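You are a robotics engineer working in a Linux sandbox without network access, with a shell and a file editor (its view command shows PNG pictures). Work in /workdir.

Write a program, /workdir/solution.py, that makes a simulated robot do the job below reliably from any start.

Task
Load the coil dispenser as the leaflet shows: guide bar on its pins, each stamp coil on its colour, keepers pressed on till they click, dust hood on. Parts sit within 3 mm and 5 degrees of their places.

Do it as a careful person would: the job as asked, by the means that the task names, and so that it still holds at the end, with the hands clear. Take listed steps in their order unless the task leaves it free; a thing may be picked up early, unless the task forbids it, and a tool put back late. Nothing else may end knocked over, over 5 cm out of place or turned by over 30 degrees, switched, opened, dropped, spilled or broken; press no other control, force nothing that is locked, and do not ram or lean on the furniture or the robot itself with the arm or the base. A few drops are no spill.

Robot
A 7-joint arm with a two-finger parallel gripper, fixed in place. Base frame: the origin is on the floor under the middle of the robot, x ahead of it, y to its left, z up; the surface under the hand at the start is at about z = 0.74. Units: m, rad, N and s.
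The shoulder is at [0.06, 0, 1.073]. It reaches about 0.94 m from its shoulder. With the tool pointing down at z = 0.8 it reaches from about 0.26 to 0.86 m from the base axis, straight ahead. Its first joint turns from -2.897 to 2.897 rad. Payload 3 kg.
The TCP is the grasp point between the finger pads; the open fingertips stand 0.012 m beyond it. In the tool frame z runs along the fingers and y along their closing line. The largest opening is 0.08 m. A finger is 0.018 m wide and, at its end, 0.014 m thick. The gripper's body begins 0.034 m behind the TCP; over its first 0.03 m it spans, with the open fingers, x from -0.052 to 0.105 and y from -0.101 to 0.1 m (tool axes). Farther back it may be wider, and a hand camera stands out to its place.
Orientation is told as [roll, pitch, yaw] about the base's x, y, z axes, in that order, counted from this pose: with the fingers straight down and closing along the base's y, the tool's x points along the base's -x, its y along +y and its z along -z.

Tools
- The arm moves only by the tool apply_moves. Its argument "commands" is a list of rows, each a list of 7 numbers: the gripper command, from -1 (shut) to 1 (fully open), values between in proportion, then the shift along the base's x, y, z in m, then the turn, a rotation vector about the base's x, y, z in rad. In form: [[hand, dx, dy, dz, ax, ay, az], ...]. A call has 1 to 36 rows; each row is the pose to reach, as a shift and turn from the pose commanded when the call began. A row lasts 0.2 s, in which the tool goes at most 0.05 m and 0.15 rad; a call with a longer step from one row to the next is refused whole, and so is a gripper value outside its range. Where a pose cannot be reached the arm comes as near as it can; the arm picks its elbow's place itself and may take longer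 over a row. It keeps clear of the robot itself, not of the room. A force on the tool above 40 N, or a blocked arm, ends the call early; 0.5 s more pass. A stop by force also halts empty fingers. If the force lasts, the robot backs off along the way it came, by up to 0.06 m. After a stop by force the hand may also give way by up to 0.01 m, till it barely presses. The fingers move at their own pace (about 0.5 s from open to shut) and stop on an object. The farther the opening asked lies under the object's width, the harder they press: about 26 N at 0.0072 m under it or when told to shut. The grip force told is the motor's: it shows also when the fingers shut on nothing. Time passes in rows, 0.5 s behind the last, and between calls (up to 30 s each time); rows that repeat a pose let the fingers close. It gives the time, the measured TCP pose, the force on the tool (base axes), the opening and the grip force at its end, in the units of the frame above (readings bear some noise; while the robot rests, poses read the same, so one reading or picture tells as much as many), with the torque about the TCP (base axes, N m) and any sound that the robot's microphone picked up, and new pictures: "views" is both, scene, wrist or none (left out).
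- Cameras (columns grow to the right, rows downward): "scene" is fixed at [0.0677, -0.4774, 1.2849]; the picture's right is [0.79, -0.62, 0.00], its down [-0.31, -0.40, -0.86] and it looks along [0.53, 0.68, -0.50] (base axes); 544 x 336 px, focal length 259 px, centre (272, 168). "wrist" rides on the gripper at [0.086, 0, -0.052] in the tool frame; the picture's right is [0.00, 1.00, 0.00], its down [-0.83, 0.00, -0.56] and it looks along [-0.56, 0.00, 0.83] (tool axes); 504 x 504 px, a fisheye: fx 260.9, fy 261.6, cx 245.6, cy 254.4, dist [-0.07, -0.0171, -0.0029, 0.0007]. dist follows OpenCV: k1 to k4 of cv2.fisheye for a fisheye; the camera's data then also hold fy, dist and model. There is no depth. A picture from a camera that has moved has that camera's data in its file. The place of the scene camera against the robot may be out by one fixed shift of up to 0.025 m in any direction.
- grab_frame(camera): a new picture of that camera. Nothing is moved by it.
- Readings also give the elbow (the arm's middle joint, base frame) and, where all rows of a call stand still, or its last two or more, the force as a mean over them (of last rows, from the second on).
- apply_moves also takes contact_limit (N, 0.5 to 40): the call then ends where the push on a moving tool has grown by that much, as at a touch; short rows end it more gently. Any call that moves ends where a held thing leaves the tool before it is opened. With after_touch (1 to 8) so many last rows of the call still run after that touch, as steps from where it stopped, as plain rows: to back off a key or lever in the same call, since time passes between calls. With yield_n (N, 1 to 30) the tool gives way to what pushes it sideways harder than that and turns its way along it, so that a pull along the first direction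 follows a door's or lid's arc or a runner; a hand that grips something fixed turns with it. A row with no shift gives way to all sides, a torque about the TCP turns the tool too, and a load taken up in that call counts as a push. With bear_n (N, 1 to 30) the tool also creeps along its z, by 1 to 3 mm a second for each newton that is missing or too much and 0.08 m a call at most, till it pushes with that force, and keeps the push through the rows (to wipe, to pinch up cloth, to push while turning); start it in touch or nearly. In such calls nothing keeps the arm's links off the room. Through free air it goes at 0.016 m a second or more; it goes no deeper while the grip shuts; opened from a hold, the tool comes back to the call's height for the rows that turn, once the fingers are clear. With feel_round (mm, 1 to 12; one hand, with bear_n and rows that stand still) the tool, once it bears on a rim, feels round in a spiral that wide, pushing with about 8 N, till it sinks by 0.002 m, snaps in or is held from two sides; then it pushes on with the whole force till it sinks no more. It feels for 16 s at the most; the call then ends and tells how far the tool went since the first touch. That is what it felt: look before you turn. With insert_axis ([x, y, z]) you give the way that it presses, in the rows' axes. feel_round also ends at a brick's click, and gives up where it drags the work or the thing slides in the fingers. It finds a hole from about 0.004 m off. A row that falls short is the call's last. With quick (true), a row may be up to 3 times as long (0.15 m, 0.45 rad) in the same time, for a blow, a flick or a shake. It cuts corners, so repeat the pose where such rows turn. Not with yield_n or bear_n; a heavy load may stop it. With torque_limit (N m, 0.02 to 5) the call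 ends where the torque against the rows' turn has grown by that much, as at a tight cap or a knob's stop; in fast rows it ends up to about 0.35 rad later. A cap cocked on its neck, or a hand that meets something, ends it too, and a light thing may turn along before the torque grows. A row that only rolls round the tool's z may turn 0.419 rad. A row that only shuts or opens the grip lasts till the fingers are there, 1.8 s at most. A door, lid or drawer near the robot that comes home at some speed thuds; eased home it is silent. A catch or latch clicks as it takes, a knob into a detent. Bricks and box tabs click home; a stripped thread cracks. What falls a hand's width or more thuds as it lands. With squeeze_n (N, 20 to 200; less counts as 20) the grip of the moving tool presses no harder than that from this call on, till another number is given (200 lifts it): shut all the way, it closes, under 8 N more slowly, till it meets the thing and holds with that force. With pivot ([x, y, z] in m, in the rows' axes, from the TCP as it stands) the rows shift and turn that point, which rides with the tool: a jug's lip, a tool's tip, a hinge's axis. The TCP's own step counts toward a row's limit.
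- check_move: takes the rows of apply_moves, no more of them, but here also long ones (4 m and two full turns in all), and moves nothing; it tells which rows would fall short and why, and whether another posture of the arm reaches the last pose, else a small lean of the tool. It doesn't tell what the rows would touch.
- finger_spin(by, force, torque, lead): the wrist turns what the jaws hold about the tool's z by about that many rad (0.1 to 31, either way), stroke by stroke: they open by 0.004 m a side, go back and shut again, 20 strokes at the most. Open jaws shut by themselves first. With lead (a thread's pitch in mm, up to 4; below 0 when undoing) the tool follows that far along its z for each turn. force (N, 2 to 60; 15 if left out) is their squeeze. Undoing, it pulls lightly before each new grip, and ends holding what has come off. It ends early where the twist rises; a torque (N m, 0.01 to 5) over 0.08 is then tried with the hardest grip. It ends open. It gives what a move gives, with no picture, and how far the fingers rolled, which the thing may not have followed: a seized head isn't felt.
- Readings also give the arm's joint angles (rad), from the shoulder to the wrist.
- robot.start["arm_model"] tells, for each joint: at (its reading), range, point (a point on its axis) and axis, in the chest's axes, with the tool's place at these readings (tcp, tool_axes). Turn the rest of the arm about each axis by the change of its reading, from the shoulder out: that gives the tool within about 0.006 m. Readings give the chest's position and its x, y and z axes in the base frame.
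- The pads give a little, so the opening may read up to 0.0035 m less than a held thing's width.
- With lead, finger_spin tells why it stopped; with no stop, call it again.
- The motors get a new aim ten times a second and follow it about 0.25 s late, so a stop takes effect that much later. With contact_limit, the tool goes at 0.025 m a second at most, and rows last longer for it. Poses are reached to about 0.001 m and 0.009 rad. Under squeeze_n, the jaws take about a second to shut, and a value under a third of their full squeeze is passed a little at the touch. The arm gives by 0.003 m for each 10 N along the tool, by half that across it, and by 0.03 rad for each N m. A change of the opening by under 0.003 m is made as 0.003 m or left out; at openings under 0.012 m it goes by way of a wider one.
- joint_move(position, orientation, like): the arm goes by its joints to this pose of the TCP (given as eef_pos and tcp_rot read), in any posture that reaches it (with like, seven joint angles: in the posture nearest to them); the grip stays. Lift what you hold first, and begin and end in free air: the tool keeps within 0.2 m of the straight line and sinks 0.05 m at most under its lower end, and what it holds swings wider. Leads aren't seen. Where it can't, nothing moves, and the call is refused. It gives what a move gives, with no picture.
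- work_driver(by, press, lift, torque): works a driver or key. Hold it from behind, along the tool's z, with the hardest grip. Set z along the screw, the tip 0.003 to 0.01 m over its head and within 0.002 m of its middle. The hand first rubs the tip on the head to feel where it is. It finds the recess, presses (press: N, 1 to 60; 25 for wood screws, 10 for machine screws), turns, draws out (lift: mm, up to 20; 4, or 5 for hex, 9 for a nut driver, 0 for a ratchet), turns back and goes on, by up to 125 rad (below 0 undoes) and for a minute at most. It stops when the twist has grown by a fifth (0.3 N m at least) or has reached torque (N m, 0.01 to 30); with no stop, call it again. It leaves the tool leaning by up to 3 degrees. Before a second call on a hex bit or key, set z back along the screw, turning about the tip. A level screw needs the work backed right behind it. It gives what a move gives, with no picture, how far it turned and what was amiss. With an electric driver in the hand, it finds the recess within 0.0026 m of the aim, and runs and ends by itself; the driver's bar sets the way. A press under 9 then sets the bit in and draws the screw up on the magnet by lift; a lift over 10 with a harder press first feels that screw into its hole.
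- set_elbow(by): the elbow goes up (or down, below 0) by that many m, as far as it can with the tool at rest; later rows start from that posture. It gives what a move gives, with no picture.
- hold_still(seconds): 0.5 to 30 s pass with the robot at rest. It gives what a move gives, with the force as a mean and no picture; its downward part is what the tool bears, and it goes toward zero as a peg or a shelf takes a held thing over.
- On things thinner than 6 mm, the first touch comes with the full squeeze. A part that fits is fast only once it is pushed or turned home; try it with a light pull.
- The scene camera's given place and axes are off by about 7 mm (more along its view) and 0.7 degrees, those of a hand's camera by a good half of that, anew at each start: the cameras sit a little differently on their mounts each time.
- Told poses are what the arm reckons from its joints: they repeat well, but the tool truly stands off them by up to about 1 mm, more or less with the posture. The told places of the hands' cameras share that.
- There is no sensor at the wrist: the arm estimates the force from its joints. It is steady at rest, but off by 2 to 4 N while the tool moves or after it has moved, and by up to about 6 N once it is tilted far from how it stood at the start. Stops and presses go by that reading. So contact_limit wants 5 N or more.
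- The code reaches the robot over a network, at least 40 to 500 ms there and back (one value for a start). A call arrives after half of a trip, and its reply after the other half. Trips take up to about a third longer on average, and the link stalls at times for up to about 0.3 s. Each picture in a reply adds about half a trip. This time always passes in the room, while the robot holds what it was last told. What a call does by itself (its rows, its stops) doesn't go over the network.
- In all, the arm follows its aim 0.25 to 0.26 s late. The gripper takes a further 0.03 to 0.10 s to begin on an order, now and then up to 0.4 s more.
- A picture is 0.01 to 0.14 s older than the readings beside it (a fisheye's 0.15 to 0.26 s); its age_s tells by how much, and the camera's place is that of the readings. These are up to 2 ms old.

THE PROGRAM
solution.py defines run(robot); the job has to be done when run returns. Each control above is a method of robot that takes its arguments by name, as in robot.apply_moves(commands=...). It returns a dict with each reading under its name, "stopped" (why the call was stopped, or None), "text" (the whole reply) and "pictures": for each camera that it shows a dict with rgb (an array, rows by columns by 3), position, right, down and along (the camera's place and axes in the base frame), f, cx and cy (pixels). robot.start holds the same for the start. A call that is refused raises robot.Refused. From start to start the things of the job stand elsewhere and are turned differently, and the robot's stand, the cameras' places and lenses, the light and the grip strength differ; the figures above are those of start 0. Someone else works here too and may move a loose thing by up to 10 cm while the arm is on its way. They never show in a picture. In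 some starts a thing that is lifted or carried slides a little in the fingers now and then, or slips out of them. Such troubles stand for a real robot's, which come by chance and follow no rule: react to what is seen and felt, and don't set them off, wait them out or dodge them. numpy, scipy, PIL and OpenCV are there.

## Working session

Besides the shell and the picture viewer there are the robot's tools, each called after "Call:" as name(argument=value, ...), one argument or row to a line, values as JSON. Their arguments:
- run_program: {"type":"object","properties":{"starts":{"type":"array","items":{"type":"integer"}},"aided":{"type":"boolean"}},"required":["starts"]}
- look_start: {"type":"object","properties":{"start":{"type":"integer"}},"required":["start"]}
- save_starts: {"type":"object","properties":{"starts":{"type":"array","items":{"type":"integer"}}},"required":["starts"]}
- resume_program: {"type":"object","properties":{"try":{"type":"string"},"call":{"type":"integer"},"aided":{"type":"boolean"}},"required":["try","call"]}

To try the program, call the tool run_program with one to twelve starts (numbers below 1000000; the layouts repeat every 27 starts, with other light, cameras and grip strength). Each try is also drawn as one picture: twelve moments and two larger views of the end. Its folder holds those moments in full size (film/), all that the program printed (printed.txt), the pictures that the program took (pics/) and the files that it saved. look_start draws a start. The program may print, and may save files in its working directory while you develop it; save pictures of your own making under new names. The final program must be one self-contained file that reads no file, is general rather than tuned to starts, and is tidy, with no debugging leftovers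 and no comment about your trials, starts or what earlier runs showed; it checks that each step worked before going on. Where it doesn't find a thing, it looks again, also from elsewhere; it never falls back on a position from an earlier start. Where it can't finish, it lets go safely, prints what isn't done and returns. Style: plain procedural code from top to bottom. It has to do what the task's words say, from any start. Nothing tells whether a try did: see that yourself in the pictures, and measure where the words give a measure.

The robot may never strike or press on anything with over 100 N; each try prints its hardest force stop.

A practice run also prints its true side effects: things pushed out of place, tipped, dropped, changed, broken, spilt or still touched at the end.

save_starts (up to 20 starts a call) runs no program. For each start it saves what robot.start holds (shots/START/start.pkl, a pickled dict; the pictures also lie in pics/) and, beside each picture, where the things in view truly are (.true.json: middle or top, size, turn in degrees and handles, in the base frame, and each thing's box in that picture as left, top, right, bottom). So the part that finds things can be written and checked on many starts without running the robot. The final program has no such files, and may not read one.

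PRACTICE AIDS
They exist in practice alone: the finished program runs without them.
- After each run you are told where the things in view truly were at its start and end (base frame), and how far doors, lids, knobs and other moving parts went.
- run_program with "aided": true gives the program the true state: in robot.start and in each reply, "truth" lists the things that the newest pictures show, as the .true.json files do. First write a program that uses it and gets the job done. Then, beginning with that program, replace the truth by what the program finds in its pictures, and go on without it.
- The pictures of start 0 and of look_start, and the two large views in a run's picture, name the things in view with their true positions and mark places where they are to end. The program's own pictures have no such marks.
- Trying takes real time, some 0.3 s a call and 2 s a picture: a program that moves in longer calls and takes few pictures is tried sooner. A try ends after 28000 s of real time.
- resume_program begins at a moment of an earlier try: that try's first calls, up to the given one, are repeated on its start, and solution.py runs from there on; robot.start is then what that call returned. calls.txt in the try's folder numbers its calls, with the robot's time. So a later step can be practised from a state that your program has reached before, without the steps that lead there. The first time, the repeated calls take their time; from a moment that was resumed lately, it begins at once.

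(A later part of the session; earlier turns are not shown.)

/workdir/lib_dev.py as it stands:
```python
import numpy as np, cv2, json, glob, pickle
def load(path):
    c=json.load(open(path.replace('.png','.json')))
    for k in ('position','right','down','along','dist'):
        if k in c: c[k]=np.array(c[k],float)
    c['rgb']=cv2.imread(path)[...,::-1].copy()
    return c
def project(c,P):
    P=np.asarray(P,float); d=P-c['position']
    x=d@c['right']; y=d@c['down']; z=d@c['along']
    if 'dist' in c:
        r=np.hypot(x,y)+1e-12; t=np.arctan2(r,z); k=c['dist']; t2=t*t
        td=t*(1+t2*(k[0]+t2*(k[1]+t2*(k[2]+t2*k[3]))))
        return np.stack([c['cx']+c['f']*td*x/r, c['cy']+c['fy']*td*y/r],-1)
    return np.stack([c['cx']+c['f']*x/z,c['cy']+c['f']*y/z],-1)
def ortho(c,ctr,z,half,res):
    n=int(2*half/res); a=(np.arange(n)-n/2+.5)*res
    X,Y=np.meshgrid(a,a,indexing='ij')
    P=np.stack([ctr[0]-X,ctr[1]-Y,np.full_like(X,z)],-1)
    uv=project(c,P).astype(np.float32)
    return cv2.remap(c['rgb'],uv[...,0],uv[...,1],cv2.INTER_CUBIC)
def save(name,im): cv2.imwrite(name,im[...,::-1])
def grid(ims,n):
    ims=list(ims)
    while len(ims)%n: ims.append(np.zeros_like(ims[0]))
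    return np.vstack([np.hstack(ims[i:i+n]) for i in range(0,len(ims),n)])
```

Call:
run_program(
  starts=[9,10,11,12,13,14,15,16,17],
  aided=true,
)

```text
start 9: the program ran to its end; ended at 34 s after 13 calls; force stops 0; side effects: none; picture: runs/010_start9/film.png
truly, at the start (base frame, m): coil dispenser base middle [0.628, 0.122, 0.766], turned 89.0 degrees; guide bar middle [0.519, 0.16, 0.745], turned -77.0 degrees; dust hood middle [0.727, -0.104, 0.774], turned -66.0 degrees; red stamp coil middle [0.597, 0.347, 0.752], turned 145.0 degrees; blue stamp coil middle [0.746, 0.305, 0.752], turned 58.0 degrees; green stamp coil middle [0.758, 0.056, 0.752], turned -65.0 degrees; coil keeper middle [0.807, 0.465, 0.746], turned -72.0 degrees; coil keeper middle [0.692, 0.391, 0.746], turned -91.0 degrees
truly, at the end (base frame, m): coil dispenser base middle [0.628, 0.122, 0.766], turned 89.0 degrees; guide bar middle [0.519, 0.16, 0.745], turned -77.0 degrees; dust hood middle [0.727, -0.104, 0.774], turned -66.0 degrees; red stamp coil middle [0.597, 0.347, 0.752], turned 145.0 degrees; blue stamp coil middle [0.746, 0.305, 0.752], turned 58.0 degrees; green stamp coil middle [0.758, 0.056, 0.752], turned -65.0 degrees; coil keeper middle [0.807, 0.465, 0.746], turned -72.0 degrees; coil keeper middle [0.692, 0.391, 0.746], turned -91.0 degrees; coil keeper middle [0.757, 0.171, 0.746], turned -169.0 degrees; dispenser leaflet middle [0.934, 0.12, 0.873], turned -90.0 degrees; star type middle [0.605, -0.23, 0.752], turned -86.0 degrees; letter l type middle [0.665, -0.23, 0.752], turned 88.0 degrees; figure nine type middle [0.725, -0.23, 0.752], turned -85.0 degrees; figure four type middle [0.785, -0.23, 0.752], turned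 -95.0 degrees; letter r type middle [0.605, -0.295, 0.752], turned 88.0 degrees; figure seven type middle [0.665, -0.295, 0.752], turned 90.0 degrees

start 10: the program ran to its end; ended at 34 s after 13 calls; force stops 0; side effects: none; picture: runs/010_start10/film.png
truly, at the start (base frame, m): coil dispenser base middle [0.608, -0.025, 0.766], turned -162.0 degrees; guide bar middle [0.764, 0.05, 0.745], turned -75.0 degrees; dust hood middle [0.664, -0.213, 0.774], turned -133.0 degrees; red stamp coil middle [0.672, 0.133, 0.752], turned -14.0 degrees; blue stamp coil middle [0.741, 0.19, 0.752], turned -159.0 degrees; green stamp coil middle [0.49, 0.144, 0.752], turned -169.0 degrees; coil keeper middle [0.585, 0.133, 0.746], turned -1.0 degrees; coil keeper middle [0.674, 0.346, 0.746], turned 131.0 degrees; coil keeper middle [0.591, 0.31, 0.746], turned -88.0 degrees
truly, at the end (base frame, m): coil dispenser base middle [0.608, -0.025, 0.766], turned -162.0 degrees; guide bar middle [0.764, 0.05, 0.745], turned -75.0 degrees; dust hood middle [0.664, -0.213, 0.774], turned -133.0 degrees; red stamp coil middle [0.672, 0.133, 0.752], turned -14.0 degrees; blue stamp coil middle [0.741, 0.19, 0.752], turned -159.0 degrees; green stamp coil middle [0.49, 0.144, 0.752], turned -169.0 degrees; coil keeper middle [0.585, 0.133, 0.746], turned -1.0 degrees; coil keeper middle [0.674, 0.346, 0.746], turned 131.0 degrees; coil keeper middle [0.591, 0.31, 0.746], turned -88.0 degrees; dispenser leaflet middle [0.915, -0.021, 0.873], turned -94.0 degrees; star type middle [0.605, -0.33, 0.752], turned -86.0 degrees; letter l type middle [0.665, -0.33, 0.752], turned 88.0 degrees; figure nine type middle [0.725, -0.33, 0.752], turned -85.0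 degrees; figure four type middle [0.785, -0.33, 0.752], turned -95.0 degrees; letter r type middle [0.605, -0.395, 0.752], turned 88.0 degrees; figure seven type middle [0.665, -0.395, 0.752], turned 90.0 degrees

start 11: the program ran to its end; ended at 30 s after 13 calls; force stops 0; side effects: none; picture: runs/010_start11/film.png
truly, at the start (base frame, m): coil dispenser base middle [0.768, -0.022, 0.766], turned -87.0 degrees; guide bar middle [0.847, -0.045, 0.745], turned -90.0 degrees; dust hood middle [0.63, -0.264, 0.774], turned 92.0 degrees; red stamp coil middle [0.835, -0.21, 0.752], turned 124.0 degrees; blue stamp coil middle [0.744, 0.181, 0.752], turned -47.0 degrees; green stamp coil middle [0.599, 0.042, 0.752], turned -54.0 degrees; coil keeper middle [0.909, 0.224, 0.746], turned 1.0 degrees; coil keeper middle [0.638, -0.036, 0.746], turned 39.0 degrees; coil keeper middle [0.712, 0.283, 0.746], turned -174.0 degrees
truly, at the end (base frame, m): coil dispenser base middle [0.768, -0.022, 0.766], turned -87.0 degrees; guide bar middle [0.847, -0.045, 0.745], turned -90.0 degrees; dust hood middle [0.63, -0.264, 0.774], turned 92.0 degrees; red stamp coil middle [0.835, -0.21, 0.752], turned 124.0 degrees; blue stamp coil middle [0.744, 0.181, 0.752], turned -47.0 degrees; green stamp coil middle [0.599, 0.042, 0.752], turned -54.0 degrees; coil keeper middle [0.909, 0.224, 0.746], turned 1.0 degrees; coil keeper middle [0.638, -0.036, 0.746], turned 39.0 degrees; coil keeper middle [0.712, 0.283, 0.746], turned -174.0 degrees; dispenser leaflet middle [1.034, -0.03, 0.873], turned -90.0 degrees; letter l type middle [0.765, -0.38, 0.752], turned 88.0 degrees; figure nine type middle [0.825, -0.38, 0.752], turned -85.0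 degrees; star type middle [0.705, -0.38, 0.752], turned -86.0 degrees; figure four type middle [0.885, -0.38, 0.752], turned -95.0 degrees; figure seven type middle [0.765, -0.445, 0.752], turned 90.0 degrees; letter r type middle [0.705, -0.445, 0.752], turned 88.0 degrees

start 12: the program ran to its end; ended at 37 s after 13 calls; force stops 0; side effects: none; picture: runs/010_start12/film.png
truly, at the start (base frame, m): coil dispenser base middle [0.55, 0.041, 0.766], turned -90.0 degrees; guide bar middle [0.58, -0.168, 0.745], turned 179.0 degrees; dust hood middle [0.657, -0.32, 0.774], turned -18.0 degrees; red stamp coil middle [0.746, 0.095, 0.752], turned -50.0 degrees; blue stamp coil middle [0.722, 0.165, 0.752], turned 179.0 degrees; green stamp coil middle [0.739, -0.134, 0.752], turned 48.0 degrees; coil keeper middle [0.801, 0.166, 0.746], turned -45.0 degrees; coil keeper middle [0.613, 0.239, 0.746], turned 27.0 degrees; coil keeper middle [0.675, -0.018, 0.746], turned -21.0 degrees; star type middle [0.605, -0.43, 0.752], turned -86.0 degrees; letter r type middle [0.605, -0.495, 0.752], turned 88.0 degrees; letter l type middle [0.665, -0.43, 0.752], turned 88.0 degrees
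truly, at the end (base frame, m): coil dispenser base middle [0.55, 0.041, 0.766], turned -90.0 degrees; guide bar middle [0.58, -0.168, 0.745], turned 179.0 degrees; dust hood middle [0.657, -0.32, 0.774], turned -18.0 degrees; red stamp coil middle [0.746, 0.095, 0.752], turned -50.0 degrees; blue stamp coil middle [0.722, 0.165, 0.752], turned 179.0 degrees; green stamp coil middle [0.739, -0.134, 0.752], turned 48.0 degrees; coil keeper middle [0.801, 0.166, 0.746], turned -45.0 degrees; coil keeper middle [0.613, 0.239, 0.746], turned 27.0 degrees; coil keeper middle [0.675, -0.018, 0.746], turned -21.0 degrees; dispenser leaflet middle [0.904, -0.08, 0.873], turned -90.0 degrees

start 13: the program ran to its end; ended at 37 s after 13 calls; force stops 0; side effects: none; picture: runs/010_start13/film.png
truly, at the start (base frame, m): coil dispenser base middle [0.483, 0.446, 0.766], turned -174.0 degrees; guide bar middle [0.657, 0.535, 0.745], turned -38.0 degrees; dust hood middle [0.628, 0.31, 0.774], turned -142.0 degrees; red stamp coil middle [0.357, 0.521, 0.752], turned 142.0 degrees; blue stamp coil middle [0.406, 0.675, 0.752], turned 0.0 degrees; green stamp coil middle [0.257, 0.484, 0.752], turned 135.0 degrees; coil keeper middle [0.471, 0.627, 0.746], turned 102.0 degrees; coil keeper middle [0.407, 0.571, 0.746], turned 63.0 degrees; coil keeper middle [0.499, 0.673, 0.746], turned 13.0 degrees
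truly, at the end (base frame, m): coil dispenser base middle [0.483, 0.446, 0.766], turned -174.0 degrees; guide bar middle [0.657, 0.535, 0.745], turned -38.0 degrees; dust hood middle [0.628, 0.31, 0.774], turned -142.0 degrees; red stamp coil middle [0.357, 0.521, 0.752], turned 142.0 degrees; blue stamp coil middle [0.406, 0.675, 0.752], turned 0.0 degrees; green stamp coil middle [0.257, 0.484, 0.752], turned 135.0 degrees; coil keeper middle [0.471, 0.627, 0.746], turned 102.0 degrees; coil keeper middle [0.407, 0.571, 0.746], turned 63.0 degrees; coil keeper middle [0.499, 0.673, 0.746], turned 13.0 degrees; dispenser leaflet middle [0.717, 0.674, 0.873], turned -45.0 degrees; star type middle [0.732, 0.194, 0.752], turned -41.0 degrees; letter l type middle [0.774, 0.237, 0.752], turned 133.0 degrees; figure nine type middle [0.817, 0.279, 0.752], turned -40.0 degrees; figure four type middle [0.859, 0.322, 0.752], turned -50.0 degrees; letter r type middle [0.778, 0.148, 0.752], turned 133.0 degrees; figure seven type middle [0.82, 0.191, 0.752], turned 135.0 degrees

start 14: the program ran to its end; ended at 39 s after 13 calls; force stops 0; side effects: none; picture: runs/010_start14/film.png
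truly, at the start (base frame, m): coil dispenser base middle [0.56, 0.482, 0.766], turned 134.0 degrees; guide bar middle [0.625, 0.529, 0.745], turned -46.0 degrees; dust hood middle [0.662, 0.33, 0.774], turned 50.0 degrees; red stamp coil middle [0.251, 0.502, 0.752], turned -22.0 degrees; blue stamp coil middle [0.417, 0.612, 0.752], turned 15.0 degrees; green stamp coil middle [0.417, 0.402, 0.752], turned 103.0 degrees; coil keeper middle [0.535, 0.316, 0.746], turned 160.0 degrees; coil keeper middle [0.5, 0.665, 0.746], turned -159.0 degrees; coil keeper middle [0.359, 0.712, 0.746], turned 164.0 degrees; star type middle [0.732, 0.194, 0.752], turned -41.0 degrees; letter r type middle [0.778, 0.148, 0.752], turned 133.0 degrees; letter l type middle [0.774, 0.237, 0.752], turned 133.0 degrees; letter t type middle [0.824, 0.103, 0.752], turned -42.0 degrees; figure seven type middle [0.82, 0.191, 0.752], turned 135.0 degrees
truly, at the end (base frame, m): coil dispenser base middle [0.56, 0.482, 0.766], turned 134.0 degrees; guide bar middle [0.625, 0.529, 0.745], turned -46.0 degrees; dust hood middle [0.662, 0.33, 0.774], turned 50.0 degrees; red stamp coil middle [0.251, 0.502, 0.752], turned -22.0 degrees; blue stamp coil middle [0.417, 0.612, 0.752], turned 15.0 degrees; green stamp coil middle [0.417, 0.402, 0.752], turned 103.0 degrees; coil keeper middle [0.535, 0.316, 0.746], turned 160.0 degrees; coil keeper middle [0.5, 0.665, 0.746], turned -159.0 degrees; coil keeper middle [0.359, 0.712, 0.746], turned 164.0 degrees; dispenser leaflet middle [0.706, 0.664, 0.873], turned -44.0 degrees

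start 15: the program ran to its end; ended at 33 s after 13 calls; force stops 0; side effects: none; picture: runs/010_start15/film.png
truly, at the start (base frame, m): coil dispenser base middle [0.451, 0.488, 0.766], turned -4.0 degrees; guide bar middle [0.575, 0.559, 0.745], turned -52.0 degrees; dust hood middle [0.569, 0.332, 0.774], turned 43.0 degrees; red stamp coil middle [0.483, 0.7, 0.752], turned -135.0 degrees; blue stamp coil middle [0.346, 0.61, 0.752], turned -77.0 degrees; green stamp coil middle [0.275, 0.564, 0.752], turned 76.0 degrees; coil keeper middle [0.403, 0.677, 0.746], turned 136.0 degrees; coil keeper middle [0.313, 0.815, 0.746], turned 123.0 degrees; coil keeper middle [0.209, 0.653, 0.746], turned -106.0 degrees
truly, at the end (base frame, m): coil dispenser base middle [0.451, 0.488, 0.766], turned -4.0 degrees; guide bar middle [0.575, 0.559, 0.745], turned -52.0 degrees; dust hood middle [0.569, 0.332, 0.774], turned 43.0 degrees; red stamp coil middle [0.483, 0.7, 0.752], turned -135.0 degrees; blue stamp coil middle [0.346, 0.61, 0.752], turned -77.0 degrees; green stamp coil middle [0.275, 0.564, 0.752], turned 76.0 degrees; coil keeper middle [0.403, 0.677, 0.746], turned 136.0 degrees; coil keeper middle [0.313, 0.815, 0.746], turned 123.0 degrees; coil keeper middle [0.209, 0.653, 0.746], turned -106.0 degrees; dispenser leaflet middle [0.681, 0.71, 0.873], turned -45.0 degrees; star type middle [0.697, 0.23, 0.752], turned -41.0 degrees; letter r type middle [0.742, 0.184, 0.752], turned 133.0 degrees

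start 16: the program ran to its end; ended at 40 s after 13 calls; force stops 0; side effects: none; picture: runs/010_start16/film.png
truly, at the start (base frame, m): coil dispenser base middle [0.54, 0.481, 0.766], turned -48.0 degrees; guide bar middle [0.587, 0.556, 0.745], turned 133.0 degrees; dust hood middle [0.579, 0.258, 0.774], turned -129.0 degrees; red stamp coil middle [0.443, 0.388, 0.752], turned -121.0 degrees; blue stamp coil middle [0.309, 0.671, 0.752], turned 108.0 degrees; green stamp coil middle [0.289, 0.452, 0.752], turned -108.0 degrees; coil keeper middle [0.461, 0.665, 0.746], turned -4.0 degrees; coil keeper middle [0.41, 0.457, 0.746], turned -66.0 degrees
truly, at the end (base frame, m): coil dispenser base middle [0.54, 0.481, 0.766], turned -48.0 degrees; guide bar middle [0.587, 0.556, 0.745], turned 133.0 degrees; dust hood middle [0.579, 0.258, 0.774], turned -129.0 degrees; red stamp coil middle [0.443, 0.388, 0.752], turned -121.0 degrees; blue stamp coil middle [0.309, 0.671, 0.752], turned 108.0 degrees; green stamp coil middle [0.289, 0.452, 0.752], turned -108.0 degrees; coil keeper middle [0.461, 0.665, 0.746], turned -4.0 degrees; coil keeper middle [0.488, 0.77, 0.746], turned -156.0 degrees; coil keeper middle [0.41, 0.457, 0.746], turned -66.0 degrees; dispenser leaflet middle [0.743, 0.59, 0.873], turned -44.0 degrees; letter l type middle [0.774, 0.237, 0.752], turned 133.0 degrees; figure nine type middle [0.817, 0.279, 0.752], turned -40.0 degrees; star type middle [0.732, 0.194, 0.752], turned -41.0 degrees; figure four type middle [0.859, 0.322, 0.752], turned -50.0 degrees; figure seven type middle [0.82, 0.191, 0.752], turned 135.0 degrees; letter r type middle [0.778, 0.148, 0.752], turned 133.0 degrees

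start 17: the program ran to its end; ended at 34 s after 13 calls; force stops 0; side effects: none; picture: runs/010_start17/film.png
truly, at the start (base frame, m): coil dispenser base middle [0.536, 0.127, 0.766], turned -94.0 degrees; guide bar middle [0.644, 0.164, 0.745], turned -93.0 degrees; dust hood middle [0.6, -0.15, 0.774], turned 66.0 degrees; red stamp coil middle [0.724, 0.182, 0.752], turned -154.0 degrees; blue stamp coil middle [0.712, 0.405, 0.752], turned -143.0 degrees; green stamp coil middle [0.735, 0.295, 0.752], turned 116.0 degrees; coil keeper middle [0.626, 0.335, 0.746], turned 70.0 degrees; coil keeper middle [0.7, 0.017, 0.746], turned -29.0 degrees; coil keeper middle [0.599, 0.269, 0.746], turned 41.0 degrees
truly, at the end (base frame, m): coil dispenser base middle [0.536, 0.127, 0.766], turned -94.0 degrees; guide bar middle [0.644, 0.164, 0.745], turned -93.0 degrees; dust hood middle [0.6, -0.15, 0.774], turned 66.0 degrees; red stamp coil middle [0.724, 0.182, 0.752], turned -154.0 degrees; blue stamp coil middle [0.712, 0.405, 0.752], turned -143.0 degrees; green stamp coil middle [0.735, 0.295, 0.752], turned 116.0 degrees; coil keeper middle [0.626, 0.335, 0.746], turned 70.0 degrees; coil keeper middle [0.7, 0.017, 0.746], turned -29.0 degrees; coil keeper middle [0.599, 0.269, 0.746], turned 41.0 degrees; dispenser leaflet middle [0.916, -0.002, 0.873], turned -89.0 degrees; star type middle [0.605, -0.28, 0.752], turned -86.0 degrees; letter l type middle [0.665, -0.28, 0.752], turned 88.0 degrees
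```

Call:
run_program(
  starts=[18,19,20,21,22,23,24,25,26],
  aided=true,
)

```text
start 18: the program ran to its end; ended at 31 s after 13 calls; force stops 0; side effects: none; picture: runs/011_start18/film.png
truly, at the start (base frame, m): coil dispenser base middle [0.652, 0.01, 0.766], turned -90.0 degrees; guide bar middle [0.76, 0.047, 0.745], turned -112.0 degrees; dust hood middle [0.682, -0.201, 0.774], turned 146.0 degrees; red stamp coil middle [0.518, 0.0, 0.752], turned -71.0 degrees; blue stamp coil middle [0.607, 0.338, 0.752], turned -135.0 degrees; green stamp coil middle [0.687, 0.275, 0.752], turned -167.0 degrees; coil keeper middle [0.589, 0.19, 0.746], turned 108.0 degrees; coil keeper middle [0.686, 0.175, 0.746], turned -151.0 degrees; coil keeper middle [0.734, 0.201, 0.746], turned -96.0 degrees
truly, at the end (base frame, m): coil dispenser base middle [0.652, 0.01, 0.766], turned -90.0 degrees; guide bar middle [0.76, 0.047, 0.745], turned -112.0 degrees; dust hood middle [0.682, -0.201, 0.774], turned 146.0 degrees; red stamp coil middle [0.518, 0.0, 0.752], turned -71.0 degrees; blue stamp coil middle [0.607, 0.338, 0.752], turned -135.0 degrees; green stamp coil middle [0.687, 0.275, 0.752], turned -167.0 degrees; coil keeper middle [0.589, 0.19, 0.746], turned 108.0 degrees; coil keeper middle [0.686, 0.175, 0.746], turned -151.0 degrees; coil keeper middle [0.734, 0.201, 0.746], turned -96.0 degrees; dispenser leaflet middle [0.934, 0.02, 0.873], turned -90.0 degrees; letter l type middle [0.665, -0.33, 0.752], turned 88.0 degrees; star type middle [0.605, -0.33, 0.752], turned -86.0 degrees; figure nine type middle [0.725, -0.33, 0.752], turned -85.0 degrees; figure four type middle [0.785, -0.33, 0.752], turned -95.0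 degrees; figure seven type middle [0.665, -0.395, 0.752], turned 90.0 degrees; letter r type middle [0.605, -0.395, 0.752], turned 88.0 degrees

start 19: the program ran to its end; ended at 31 s after 13 calls; force stops 0; side effects: none; picture: runs/011_start19/film.png
truly, at the start (base frame, m): coil dispenser base middle [0.433, 0.494, 0.766], turned 32.0 degrees; guide bar middle [0.594, 0.558, 0.745], turned 129.0 degrees; dust hood middle [0.664, 0.231, 0.774], turned -127.0 degrees; red stamp coil middle [0.552, 0.316, 0.752], turned 175.0 degrees; blue stamp coil middle [0.33, 0.602, 0.752], turned 134.0 degrees; green stamp coil middle [0.67, 0.431, 0.752], turned 174.0 degrees; coil keeper middle [0.416, 0.765, 0.746], turned -86.0 degrees; coil keeper middle [0.464, 0.678, 0.746], turned -17.0 degrees; coil keeper middle [0.304, 0.747, 0.746], turned -8.0 degrees
truly, at the end (base frame, m): coil dispenser base middle [0.433, 0.494, 0.766], turned 32.0 degrees; guide bar middle [0.594, 0.558, 0.745], turned 129.0 degrees; dust hood middle [0.664, 0.231, 0.774], turned -127.0 degrees; red stamp coil middle [0.552, 0.316, 0.752], turned 175.0 degrees; blue stamp coil middle [0.33, 0.602, 0.752], turned 134.0 degrees; green stamp coil middle [0.67, 0.431, 0.752], turned 174.0 degrees; coil keeper middle [0.416, 0.765, 0.746], turned -86.0 degrees; coil keeper middle [0.304, 0.747, 0.746], turned -8.0 degrees; dispenser leaflet middle [0.718, 0.635, 0.873], turned -48.0 degrees

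start 20: the program ran to its end; ended at 32 s after 13 calls; force stops 0; side effects: none; picture: runs/011_start20/film.png
truly, at the start (base frame, m): coil dispenser base middle [0.641, -0.034, 0.766], turned -9.0 degrees; guide bar middle [0.54, 0.069, 0.745], turned -172.0 degrees; dust hood middle [0.682, -0.171, 0.774], turned 173.0 degrees; red stamp coil middle [0.605, 0.141, 0.752], turned -95.0 degrees; blue stamp coil middle [0.667, 0.353, 0.752], turned -43.0 degrees; green stamp coil middle [0.72, 0.15, 0.752], turned 111.0 degrees; coil keeper middle [0.756, 0.246, 0.746], turned 73.0 degrees; coil keeper middle [0.772, 0.057, 0.746], turned 73.0 degrees; coil keeper middle [0.505, 0.117, 0.746], turned -80.0 degrees
truly, at the end (base frame, m): coil dispenser base middle [0.641, -0.034, 0.766], turned -9.0 degrees; guide bar middle [0.54, 0.069, 0.745], turned -172.0 degrees; dust hood middle [0.682, -0.171, 0.774], turned 173.0 degrees; red stamp coil middle [0.605, 0.141, 0.752], turned -95.0 degrees; blue stamp coil middle [0.667, 0.353, 0.752], turned -43.0 degrees; green stamp coil middle [0.72, 0.15, 0.752], turned 111.0 degrees; coil keeper middle [0.756, 0.246, 0.746], turned 73.0 degrees; coil keeper middle [0.772, 0.057, 0.746], turned 73.0 degrees; coil keeper middle [0.505, 0.117, 0.746], turned -80.0 degrees; dispenser leaflet middle [0.934, -0.03, 0.873], turned -90.0 degrees; letter l type middle [0.665, -0.38, 0.752], turned 88.0 degrees; star type middle [0.605, -0.38, 0.752], turned -86.0 degrees; figure nine type middle [0.725, -0.38, 0.752], turned -85.0 degrees; figure four type middle [0.785, -0.38, 0.752], turned -95.0 degrees; figure seven type middle [0.665, -0.445, 0.752], turned 90.0 degrees; letter y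 type middle [0.785, -0.445, 0.752], turned 87.0 degrees

start 21: the program ran to its end; ended at 37 s after 13 calls; force stops 0; side effects: none; picture: runs/011_start21/film.png
truly, at the start (base frame, m): coil dispenser base middle [0.445, 0.43, 0.766], turned -79.0 degrees; guide bar middle [0.562, 0.567, 0.745], turned 4.0 degrees; dust hood middle [0.673, 0.311, 0.774], turned 108.0 degrees; red stamp coil middle [0.431, 0.671, 0.752], turned 50.0 degrees; blue stamp coil middle [0.234, 0.577, 0.752], turned 78.0 degrees; green stamp coil middle [0.335, 0.747, 0.752], turned 178.0 degrees; coil keeper middle [0.663, 0.498, 0.746], turned -7.0 degrees; coil keeper middle [0.344, 0.528, 0.746], turned 77.0 degrees; coil keeper middle [0.379, 0.58, 0.746], turned 144.0 degrees; star type middle [0.732, 0.194, 0.752], turned -41.0 degrees
truly, at the end (base frame, m): coil dispenser base middle [0.445, 0.43, 0.766], turned -79.0 degrees; guide bar middle [0.562, 0.567, 0.745], turned 4.0 degrees; dust hood middle [0.673, 0.311, 0.774], turned 108.0 degrees; red stamp coil middle [0.431, 0.671, 0.752], turned 50.0 degrees; blue stamp coil middle [0.234, 0.577, 0.752], turned 78.0 degrees; green stamp coil middle [0.335, 0.747, 0.752], turned 178.0 degrees; coil keeper middle [0.663, 0.498, 0.746], turned -7.0 degrees; coil keeper middle [0.344, 0.528, 0.746], turned 77.0 degrees; coil keeper middle [0.379, 0.58, 0.746], turned 144.0 degrees; dispenser leaflet middle [0.717, 0.674, 0.873], turned -45.0 degrees

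start 22: the program ran to its end; ended at 30 s after 13 calls; force stops 0; side effects: none; picture: runs/011_start22/film.png
truly, at the start (base frame, m): coil dispenser base middle [0.647, 0.088, 0.766], turned -92.0 degrees; guide bar middle [0.76, 0.009, 0.745], turned -63.0 degrees; dust hood middle [0.698, -0.171, 0.774], turned -150.0 degrees; red stamp coil middle [0.712, 0.379, 0.752], turned 5.0 degrees; blue stamp coil middle [0.756, 0.305, 0.752], turned -179.0 degrees; green stamp coil middle [0.743, 0.177, 0.752], turned 166.0 degrees; coil keeper middle [0.71, 0.241, 0.746], turned -79.0 degrees; coil keeper middle [0.546, 0.081, 0.746], turned -135.0 degrees; coil keeper middle [0.553, 0.205, 0.746], turned 136.0 degrees
truly, at the end (base frame, m): coil dispenser base middle [0.647, 0.088, 0.766], turned -92.0 degrees; guide bar middle [0.76, 0.009, 0.745], turned -63.0 degrees; dust hood middle [0.698, -0.171, 0.774], turned -150.0 degrees; red stamp coil middle [0.712, 0.379, 0.752], turned 5.0 degrees; blue stamp coil middle [0.756, 0.305, 0.752], turned -179.0 degrees; green stamp coil middle [0.743, 0.177, 0.752], turned 166.0 degrees; coil keeper middle [0.71, 0.241, 0.746], turned -79.0 degrees; coil keeper middle [0.546, 0.081, 0.746], turned -135.0 degrees; coil keeper middle [0.553, 0.205, 0.746], turned 136.0 degrees; dispenser leaflet middle [0.934, 0.07, 0.873], turned -90.0 degrees

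start 23: the program ran to its end; ended at 33 s after 13 calls; force stops 0; side effects: none; picture: runs/011_start23/film.png
truly, at the start (base frame, m): coil dispenser base middle [0.542, -0.037, 0.766], turned -7.0 degrees; guide bar middle [0.669, -0.222, 0.745], turned 178.0 degrees; dust hood middle [0.677, -0.363, 0.774], turned 179.0 degrees; red stamp coil middle [0.617, -0.155, 0.752], turned -169.0 degrees; blue stamp coil middle [0.651, 0.152, 0.752], turned -173.0 degrees; green stamp coil middle [0.702, 0.07, 0.752], turned 119.0 degrees; coil keeper middle [0.754, 0.234, 0.746], turned 165.0 degrees; coil keeper middle [0.687, -0.079, 0.746], turned -85.0 degrees; coil keeper middle [0.592, 0.079, 0.746], turned -20.0 degrees; star type middle [0.605, -0.43, 0.752], turned -86.0 degrees
truly, at the end (base frame, m): coil dispenser base middle [0.542, -0.037, 0.766], turned -7.0 degrees; guide bar middle [0.669, -0.222, 0.745], turned 178.0 degrees; dust hood middle [0.677, -0.363, 0.774], turned 179.0 degrees; red stamp coil middle [0.617, -0.155, 0.752], turned -169.0 degrees; blue stamp coil middle [0.651, 0.152, 0.752], turned -173.0 degrees; green stamp coil middle [0.702, 0.07, 0.752], turned 119.0 degrees; coil keeper middle [0.754, 0.234, 0.746], turned 165.0 degrees; coil keeper middle [0.687, -0.079, 0.746], turned -85.0 degrees; coil keeper middle [0.592, 0.079, 0.746], turned -20.0 degrees; dispenser leaflet middle [0.934, -0.08, 0.873], turned -90.0 degrees; star type middle [0.605, -0.43, 0.752], turned -86.0 degrees; letter l type middle [0.665, -0.43, 0.752], turned 88.0 degrees; figure nine type middle [0.725, -0.43, 0.752], turned -85.0 degrees

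start 24: the program ran to its end; ended at 32 s after 13 calls; force stops 0; side effects: none; picture: runs/011_start24/film.png
truly, at the start (base frame, m): coil dispenser base middle [0.559, -0.091, 0.766], turned -176.0 degrees; guide bar middle [0.719, -0.029, 0.745], turned -97.0 degrees; dust hood middle [0.588, -0.242, 0.774], turned 20.0 degrees; red stamp coil middle [0.528, 0.209, 0.752], turned 166.0 degrees; blue stamp coil middle [0.576, 0.092, 0.752], turned -39.0 degrees; green stamp coil middle [0.77, 0.111, 0.752], turned 28.0 degrees; coil keeper middle [0.849, 0.214, 0.746], turned -110.0 degrees; coil keeper middle [0.682, 0.097, 0.746], turned -107.0 degrees
truly, at the end (base frame, m): coil dispenser base middle [0.559, -0.091, 0.766], turned -176.0 degrees; guide bar middle [0.719, -0.029, 0.745], turned -97.0 degrees; dust hood middle [0.588, -0.242, 0.774], turned 20.0 degrees; red stamp coil middle [0.528, 0.209, 0.752], turned 166.0 degrees; blue stamp coil middle [0.576, 0.092, 0.752], turned -39.0 degrees; green stamp coil middle [0.77, 0.111, 0.752], turned 28.0 degrees; coil keeper middle [0.682, 0.097, 0.746], turned -107.0 degrees; coil keeper middle [0.782, -0.165, 0.746], turned -63.0 degrees; star type middle [0.605, -0.38, 0.752], turned -86.0 degrees; letter l type middle [0.665, -0.38, 0.752], turned 88.0 degrees; figure nine type middle [0.725, -0.38, 0.752], turned -85.0 degrees; letter r type middle [0.605, -0.445, 0.752], turned 88.0 degrees; dispenser leaflet middle [0.934, -0.03, 0.873], turned -90.0 degrees; figure four type middle [0.785, -0.38, 0.752], turned -95.0 degrees; figure seven type middle [0.665, -0.445, 0.752], turned 90.0 degrees; letter y type middle [0.785, -0.445, 0.752], turned 87.0 degrees

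start 25: the program ran to its end; ended at 34 s after 13 calls; force stops 0; side effects: none; picture: runs/011_start25/film.png
truly, at the start (base frame, m): coil dispenser base middle [0.515, -0.052, 0.766], turned 72.0 degrees; guide bar middle [0.777, 0.06, 0.745], turned -80.0 degrees; dust hood middle [0.703, -0.25, 0.774], turned 12.0 degrees; red stamp coil middle [0.605, 0.169, 0.752], turned -135.0 degrees; blue stamp coil middle [0.706, 0.184, 0.752], turned 55.0 degrees; green stamp coil middle [0.576, 0.319, 0.752], turned -180.0 degrees; coil keeper middle [0.648, -0.148, 0.746], turned 31.0 degrees; coil keeper middle [0.725, 0.323, 0.746], turned 115.0 degrees; coil keeper middle [0.574, 0.09, 0.746], turned -142.0 degrees
truly, at the end (base frame, m): coil dispenser base middle [0.515, -0.052, 0.766], turned 72.0 degrees; guide bar middle [0.777, 0.06, 0.745], turned -80.0 degrees; dust hood middle [0.703, -0.25, 0.774], turned 12.0 degrees; red stamp coil middle [0.605, 0.169, 0.752], turned -135.0 degrees; blue stamp coil middle [0.706, 0.184, 0.752], turned 55.0 degrees; green stamp coil middle [0.576, 0.319, 0.752], turned -180.0 degrees; coil keeper middle [0.648, -0.148, 0.746], turned 31.0 degrees; coil keeper middle [0.725, 0.323, 0.746], turned 115.0 degrees; coil keeper middle [0.574, 0.09, 0.746], turned -142.0 degrees; star type middle [0.605, -0.38, 0.752], turned -86.0 degrees; letter l type middle [0.665, -0.38, 0.752], turned 88.0 degrees; figure nine type middle [0.725, -0.38, 0.752], turned -85.0 degrees; dispenser leaflet middle [0.934, -0.03, 0.873], turned -90.0 degrees; letter r type middle [0.605, -0.445, 0.752], turned 88.0 degrees; figure seven type middle [0.665, -0.445, 0.752], turned 90.0 degrees; figure four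 type middle [0.785, -0.38, 0.752], turned -95.0 degrees

start 26: the program ran to its end; ended at 34 s after 13 calls; force stops 0; side effects: none; picture: runs/011_start26/film.png
truly, at the start (base frame, m): coil dispenser base middle [0.359, -0.381, 0.766], turned 60.0 degrees; guide bar middle [0.421, -0.563, 0.745], turned -39.0 degrees; dust hood middle [0.267, -0.584, 0.774], turned -67.0 degrees; red stamp coil middle [0.471, -0.533, 0.752], turned 51.0 degrees; blue stamp coil middle [0.529, -0.491, 0.752], turned -118.0 degrees; green stamp coil middle [0.619, -0.372, 0.752], turned -100.0 degrees; coil keeper middle [0.52, -0.375, 0.746], turned 56.0 degrees; coil keeper middle [0.506, -0.216, 0.746], turned 116.0 degrees; coil keeper middle [0.687, -0.408, 0.746], turned -160.0 degrees
truly, at the end (base frame, m): coil dispenser base middle [0.359, -0.381, 0.766], turned 60.0 degrees; guide bar middle [0.421, -0.563, 0.745], turned -39.0 degrees; dust hood middle [0.267, -0.584, 0.774], turned -67.0 degrees; red stamp coil middle [0.471, -0.533, 0.752], turned 51.0 degrees; blue stamp coil middle [0.529, -0.491, 0.752], turned -118.0 degrees; green stamp coil middle [0.619, -0.372, 0.752], turned -100.0 degrees; coil keeper middle [0.52, -0.375, 0.746], turned 56.0 degrees; coil keeper middle [0.506, -0.216, 0.746], turned 116.0 degrees; coil keeper middle [0.687, -0.408, 0.746], turned -160.0 degrees; star type middle [0.159, -0.697, 0.752], turned -131.0 degrees; letter l type middle [0.201, -0.739, 0.752], turned 43.0 degrees; dispenser leaflet middle [0.639, -0.682, 0.873], turned -135.0 degrees; figure nine type middle [0.244, -0.781, 0.752], turned -130.0 degrees; letter r type middle [0.113, -0.742, 0.752], turned 43.0 degrees
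```

```bash
cd /workdir; cp solution.py exp_survey.py
cat > data.py <<'EOF'
import pickle, glob, json, numpy as np
def survey(s):
    return pickle.load(open([p for p in glob.glob(f'runs/0*_start{s}/log.pkl') if p[5:8] in ('009','010','011')][0],'rb'))
def start(s): return pickle.load(open(f'shots/{s}/start.pkl','rb'))
def layout(s):
    return pickle.load(open('layouts.pkl','rb'))[s]
if __name__=='__main__':
    out={}
    for s in range(27):
        T=[]
        for r in survey(s):
            for t in r['truth']:
                if not any(u['name']==t['name'] and ('keeper' not in t['name'] or np.linalg.norm(np.subtract(u['centre'],t['centre']))<.01) for u in T): T.append(t)
        out[s]=T
        n=[t['name'] for t in T]
        print(s,n.count('coil keeper'),[x for x in n if 'leaflet' in x or not any(k in x for k in ('coil','type','bar','hood'))])
    pickle.dump(out,open('layouts.pkl','wb'))
EOF
python3 data.py | tr '\n' ';'
OMP_NUM_THREADS=1 python3 -c "
from data import *
from lib_dev import *
ims=[]
for s in (3,4):
    L=survey(s)
    ims+=[r['pictures']['wrist']['rgb'][::-1,::-1] for r in L[:3]]
    if s==3: ims+=[r['pictures']['wrist']['rgb'][::-1,::-1] for r in L[3:6]]
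save('v/a.png',grid(ims,3))
"
```

```text
0 3 ['dispenser leaflet'];1 3 ['dispenser leaflet'];2 3 ['dispenser leaflet'];3 3 ['dispenser leaflet'];4 3 ['dispenser leaflet'];5 3 ['dispenser leaflet'];6 3 ['dispenser leaflet'];7 3 ['dispenser leaflet'];8 3 ['dispenser leaflet'];9 3 ['dispenser leaflet'];10 3 ['dispenser leaflet'];11 3 ['dispenser leaflet'];12 3 ['dispenser leaflet'];13 3 ['dispenser leaflet'];14 3 ['dispenser leaflet'];15 3 ['dispenser leaflet'];16 3 ['dispenser leaflet'];17 3 ['dispenser leaflet'];18 3 ['dispenser leaflet'];19 3 ['dispenser leaflet'];20 3 ['dispenser leaflet'];21 3 ['dispenser leaflet'];22 3 ['dispenser leaflet'];23 3 ['dispenser leaflet'];24 3 ['dispenser leaflet'];25 3 ['dispenser leaflet'];26 3 ['dispenser leaflet'];
```

View /workdir/v/a.png

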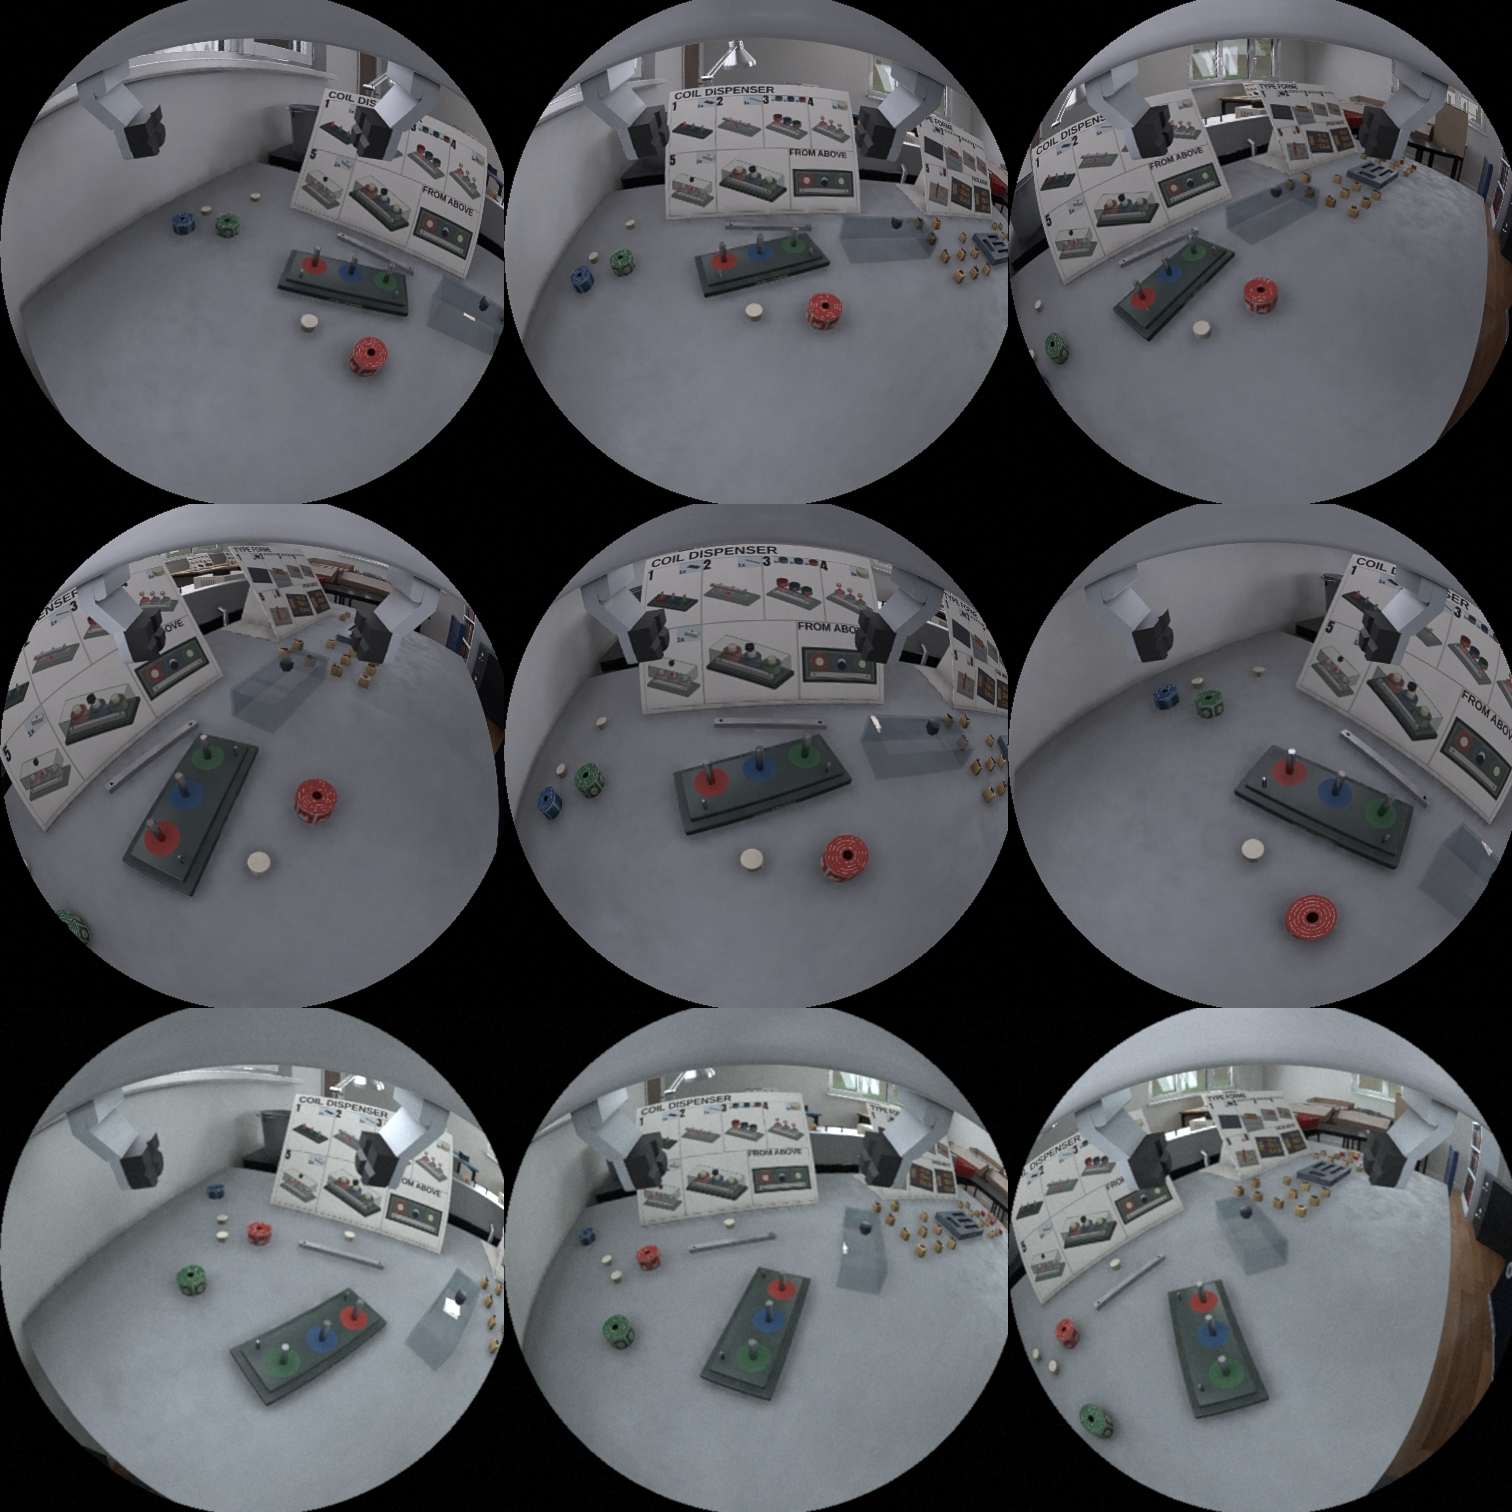

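```bash
cd /workdir; cat > solution.py <<'EOF'
import numpy as np, pickle
from scipy.spatial.transform import Rotation as Rot
S = {}
np.set_printoptions(precision=3, suppress=True)
def rot(r): return Rot.from_euler('xyz', r).as_matrix()
def goto(robot, p, R, g=-0.3, hold=1, step=0.04, **kw):
    p0, Rc = S['p'], S['R']
    dp = np.array(p) - p0; rv = Rot.from_matrix(R @ Rc.T).as_rotvec()
    n = int(max(1, np.ceil(np.linalg.norm(dp) / step), np.ceil(np.linalg.norm(rv) / 0.13)))
    rows = [[g, *(dp * k / n), *(rv * k / n)] for k in range(1, n + 1)]
    rows += [rows[-1]] * hold
    r = robot.apply_moves(commands=[[float(v) for v in x] for x in rows], **kw)
    S['p'], S['R'] = np.array(r['eef_pos']), rot(r['tcp_rot'])
    return r
def run(robot):
    S['p'], S['R'] = np.array(robot.start['eef_pos']), rot(robot.start['tcp_rot'])
    P = [0.56, 0.13]
    goto(robot, [*P, 0.9], rot([0, 0, 0]))
    for yaw, roll, pitch in ((0, 0, 0), (0, 0, -20), (0, 0, -30), (0, 0, -40), (0, 0, 30), (np.pi, 0, 30), (np.pi, 0, 40), (np.pi, 0, 50), (np.pi, 0, 60), (np.pi/2, 20, 0), (np.pi/2, 30, 0), (np.pi/2, 40, 0), (np.pi/2, 25, 25), (np.pi/2, 25, 40), (np.pi/2, 25, -25)):
        R = rot(np.r_[np.radians([roll, pitch]), yaw])
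        if abs(Rot.from_matrix(R @ S['R'].T).magnitude()) > 2: goto(robot, [*P, 0.87], rot([0, 0, np.pi / 2]))
        goto(robot, [*P, 0.85], R); goto(robot, [*P, 0.815], R)
        r = goto(robot, [*P, 0.735], R, step=0.004, contact_limit=6)
        T = rot(r['tcp_rot']) @ np.diag([-1, 1, -1.])
        print(roll, pitch, 'h %.1f' % (1000 * (r['eef_pos'][2] - 0.74)), 'down in tool', T.T @ [0, 0, -1], 'F', r['contact_force'], 'M', r['torque'], bool(r['stopped']))
        goto(robot, [*P, 0.85], R)
    for x in (0.7, 0.75, 0.8, 0.82, 0.83, 0.84, 0.85, 0.8, 0.7, 0.6):
        a = 0.42
        r = goto(robot, [0.06 + (x - 0.06) * np.cos(a), (x - 0.06) * np.sin(a), 0.80], rot([0, 0, a]))
        print(x, r['eef_pos'], r['elbow'], r['joint angles'], r['stopped'])
EOF
```

```text
(no output)
```

Call:
run_program(
  starts=[11],
  aided=true,
)

```text
start 11: the program ran to its end; ended at 134 s after 73 calls; force stops 2, the hardest at 40 N; side effects: none; picture: runs/012_start11/film.png
truly, at the start (base frame, m): coil dispenser base middle [0.768, -0.022, 0.766], turned -87.0 degrees; guide bar middle [0.847, -0.045, 0.745], turned -90.0 degrees; dust hood middle [0.63, -0.264, 0.774], turned 92.0 degrees; red stamp coil middle [0.835, -0.21, 0.752], turned 124.0 degrees; blue stamp coil middle [0.744, 0.181, 0.752], turned -47.0 degrees; green stamp coil middle [0.599, 0.042, 0.752], turned -54.0 degrees; coil keeper middle [0.909, 0.224, 0.746], turned 1.0 degrees; coil keeper middle [0.638, -0.036, 0.746], turned 39.0 degrees; coil keeper middle [0.712, 0.283, 0.746], turned -174.0 degrees
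truly, at the end (base frame, m): coil dispenser base middle [0.768, -0.022, 0.766], turned -87.0 degrees; guide bar middle [0.847, -0.045, 0.745], turned -90.0 degrees; dust hood middle [0.63, -0.264, 0.774], turned 92.0 degrees; red stamp coil middle [0.835, -0.21, 0.752], turned 124.0 degrees; blue stamp coil middle [0.744, 0.181, 0.752], turned -47.0 degrees; green stamp coil middle [0.599, 0.042, 0.752], turned -54.0 degrees; coil keeper middle [0.638, -0.036, 0.746], turned 39.0 degrees; coil keeper middle [0.712, 0.283, 0.746], turned -174.0 degrees
0.4] M [0.2, -0.15, -0.04] True
0 -20 h 14.4 down in tool [0.34  0.001 0.94 ] F [-1.5, -1.8, -0.3] M [0.29, -0.09, 0.05] True
0 -30 h 15.2 down in tool [0.503 0.    0.864] F [-2.6, -1.7, 1.7] M [0.44, -0.06, -0.01] True
0 -40 h 94.8 down in tool [ 0.639 -0.001  0.769] F [-0.8, -1.4, 0.2] M [0.38, 0.0, -0.07] False
0 30 h 15.0 down in tool [-0.503  0.006  0.864] F [0.2, -1.1, 1.0] M [-0.08, 0.03, 0.0] True
0 30 h 15.1 down in tool [-0.5    0.     0.866] F [-1.1, -1.6, -0.9] M [0.29, -0.04, -0.07] True
0 40 h 15.8 down in tool [-0.642  0.002  0.767] F [0.0, -0.8, -0.5] M [0.36, -0.05, -0.04] True
0 50 h 14.9 down in tool [-0.766 -0.001  0.643] F [-1.9, -0.9, -1.0] M [0.37, -0.34, -0.02] True
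0 60 h 22.6 down in tool [-0.866 -0.001  0.5  ] F [0.0, -0.9, -0.9] M [0.3, 0.03, -0.13] True
20 0 h 20.9 down in tool [ 0.    -0.339  0.941] F [0.2, 0.0, 1.1] M [0.03, 0.09, -0.12] True
30 0 h 24.8 down in tool [ 0.    -0.499  0.867] F [0.1, -1.2, 0.1] M [0.05, 0.15, -0.15] True
40 0 h 33.2 down in tool [ 0.006 -0.641  0.767] F [1.2, -1.3, -1.0] M [-0.01, 0.33, -0.08] True
25 25 h 24.5 down in tool [-0.424 -0.387  0.819] F [0.1, 1.0, 1.1] M [-0.02, 0.24, 0.11] True
25 40 h 23.1 down in tool [-0.644 -0.321  0.694] F [0.3, 1.8, 0.0] M [-0.11, 0.2, 0.18] True
25 -25 h 29.6 down in tool [ 0.424 -0.381  0.822] F [0.8, -1.3, 0.0] M [0.11, 0.07, -0.17] True
0.7 [0.6446, 0.2615, 0.8] [0.3, 0.102, 1.2699] [0.393, 0.668, 0.028, 1.847, -0.031, 0.628, 0.021] None
0.75 [0.6895, 0.2811, 0.8002] [0.32, 0.1109, 1.236] [0.394, 0.792, 0.03, 1.613, -0.031, 0.74, 0.017] None
0.8 [0.736, 0.3018, 0.7999] [0.3399, 0.1211, 1.19] [0.398, 0.951, 0.03, 1.316, -0.033, 0.878, 0.016] None
0.82 [0.7542, 0.3097, 0.7997] [0.348, 0.1241, 1.1658] [0.4, 1.028, 0.03, 1.171, -0.031, 0.944, 0.012] None
0.83 [0.7634, 0.3142, 0.8002] [0.35, 0.1261, 1.1531] [0.401, 1.066, 0.03, 1.1, -0.031, 0.967, 0.012] None
0.84 [0.7721, 0.3176, 0.8002] [0.3539, 0.128, 1.1349] [0.403, 1.122, 0.03, 0.993, -0.031, 1.028, 0.01] None
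0.85 [0.7791, 0.321, 0.8001] [0.3562, 0.129, 1.1191] [0.405, 1.173, 0.03, 0.901, -0.031, 1.07, 0.01] stopped in row 2: the arm was blocked; the commanded pose is now the measured one
0.8 [0.7365, 0.3014, 0.8003] [0.34, 0.1199, 1.1901] [0.396, 0.949, 0.031, 1.319, -0.035, 0.874, 0.016] None
0.7 [0.644, 0.2613, 0.7997] [0.3, 0.101, 1.2699] [0.387, 0.668, 0.035, 1.852, -0.038, 0.623, 0.024] None
0.6 [0.5524, 0.2198, 0.7999] [0.2578, 0.0818, 1.3202] [0.377, 0.459, 0.038, 2.246, -0.042, 0.436, 0.03] None
```

```bash
cd /workdir; head -2 runs/012_start11/printed.txt; grep -n -i -e stop -e force runs/012_start11/calls.txt | head; OMP_NUM_THREADS=1 python3 -c "
from data import *
am=start(11)['arm_model']; print(am)"
```

```text
0 0 h 12.0 down in tool [0. 0. 1.] F [0.2, -1.6, 0.4] M [0.2, -0.15, -0.04] True
0 -20 h 14.4 down in tool [0.34  0.001 0.94 ] F [-1.5, -1.8, -0.3] M [0.29, -0.09, 0.05] True
{'at': [0.27349, -0.15132, 0.00175, 2.41396, 0.00122, 0.88017, 0.27559], 'range': [[-2.86234, 2.86234], [-1.72788, 1.72788], [-2.86234, 2.86234], [0.10472, 3.03687], [-2.86234, 2.86234], [-0.57596, 3.12414], [-3.64774, 2.07694]], 'point': [[0.06, 0.0, 0.0], [0.06, 0.0, 0.0], [0.0142, -0.0129, 0.3124], [0.0926, 0.0093, 0.3248], [0.4279, 0.1039, 0.1434], [0.4279, 0.1039, 0.1434], [0.5124, 0.1278, 0.0363]], 'axis': [[0.0, 0.0, 1.0], [-0.2701, 0.9628, 0.0], [-0.1451, -0.0407, 0.9886], [-0.2717, 0.9624, -0.0003], [0.7411, 0.2091, -0.638], [-0.271, 0.9626, 0.0007], [-0.0014, 0.0003, -1.0]], 'slides': [False, False, False, False, False, False, False], 'tcp': [0.5123, 0.1278, -0.0637], 'tool_axes': [[-1.0, 0.0012, 0.0014], [0.0012, 1.0, 0.0003], [-0.0014, 0.0003, -1.0]]}
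```

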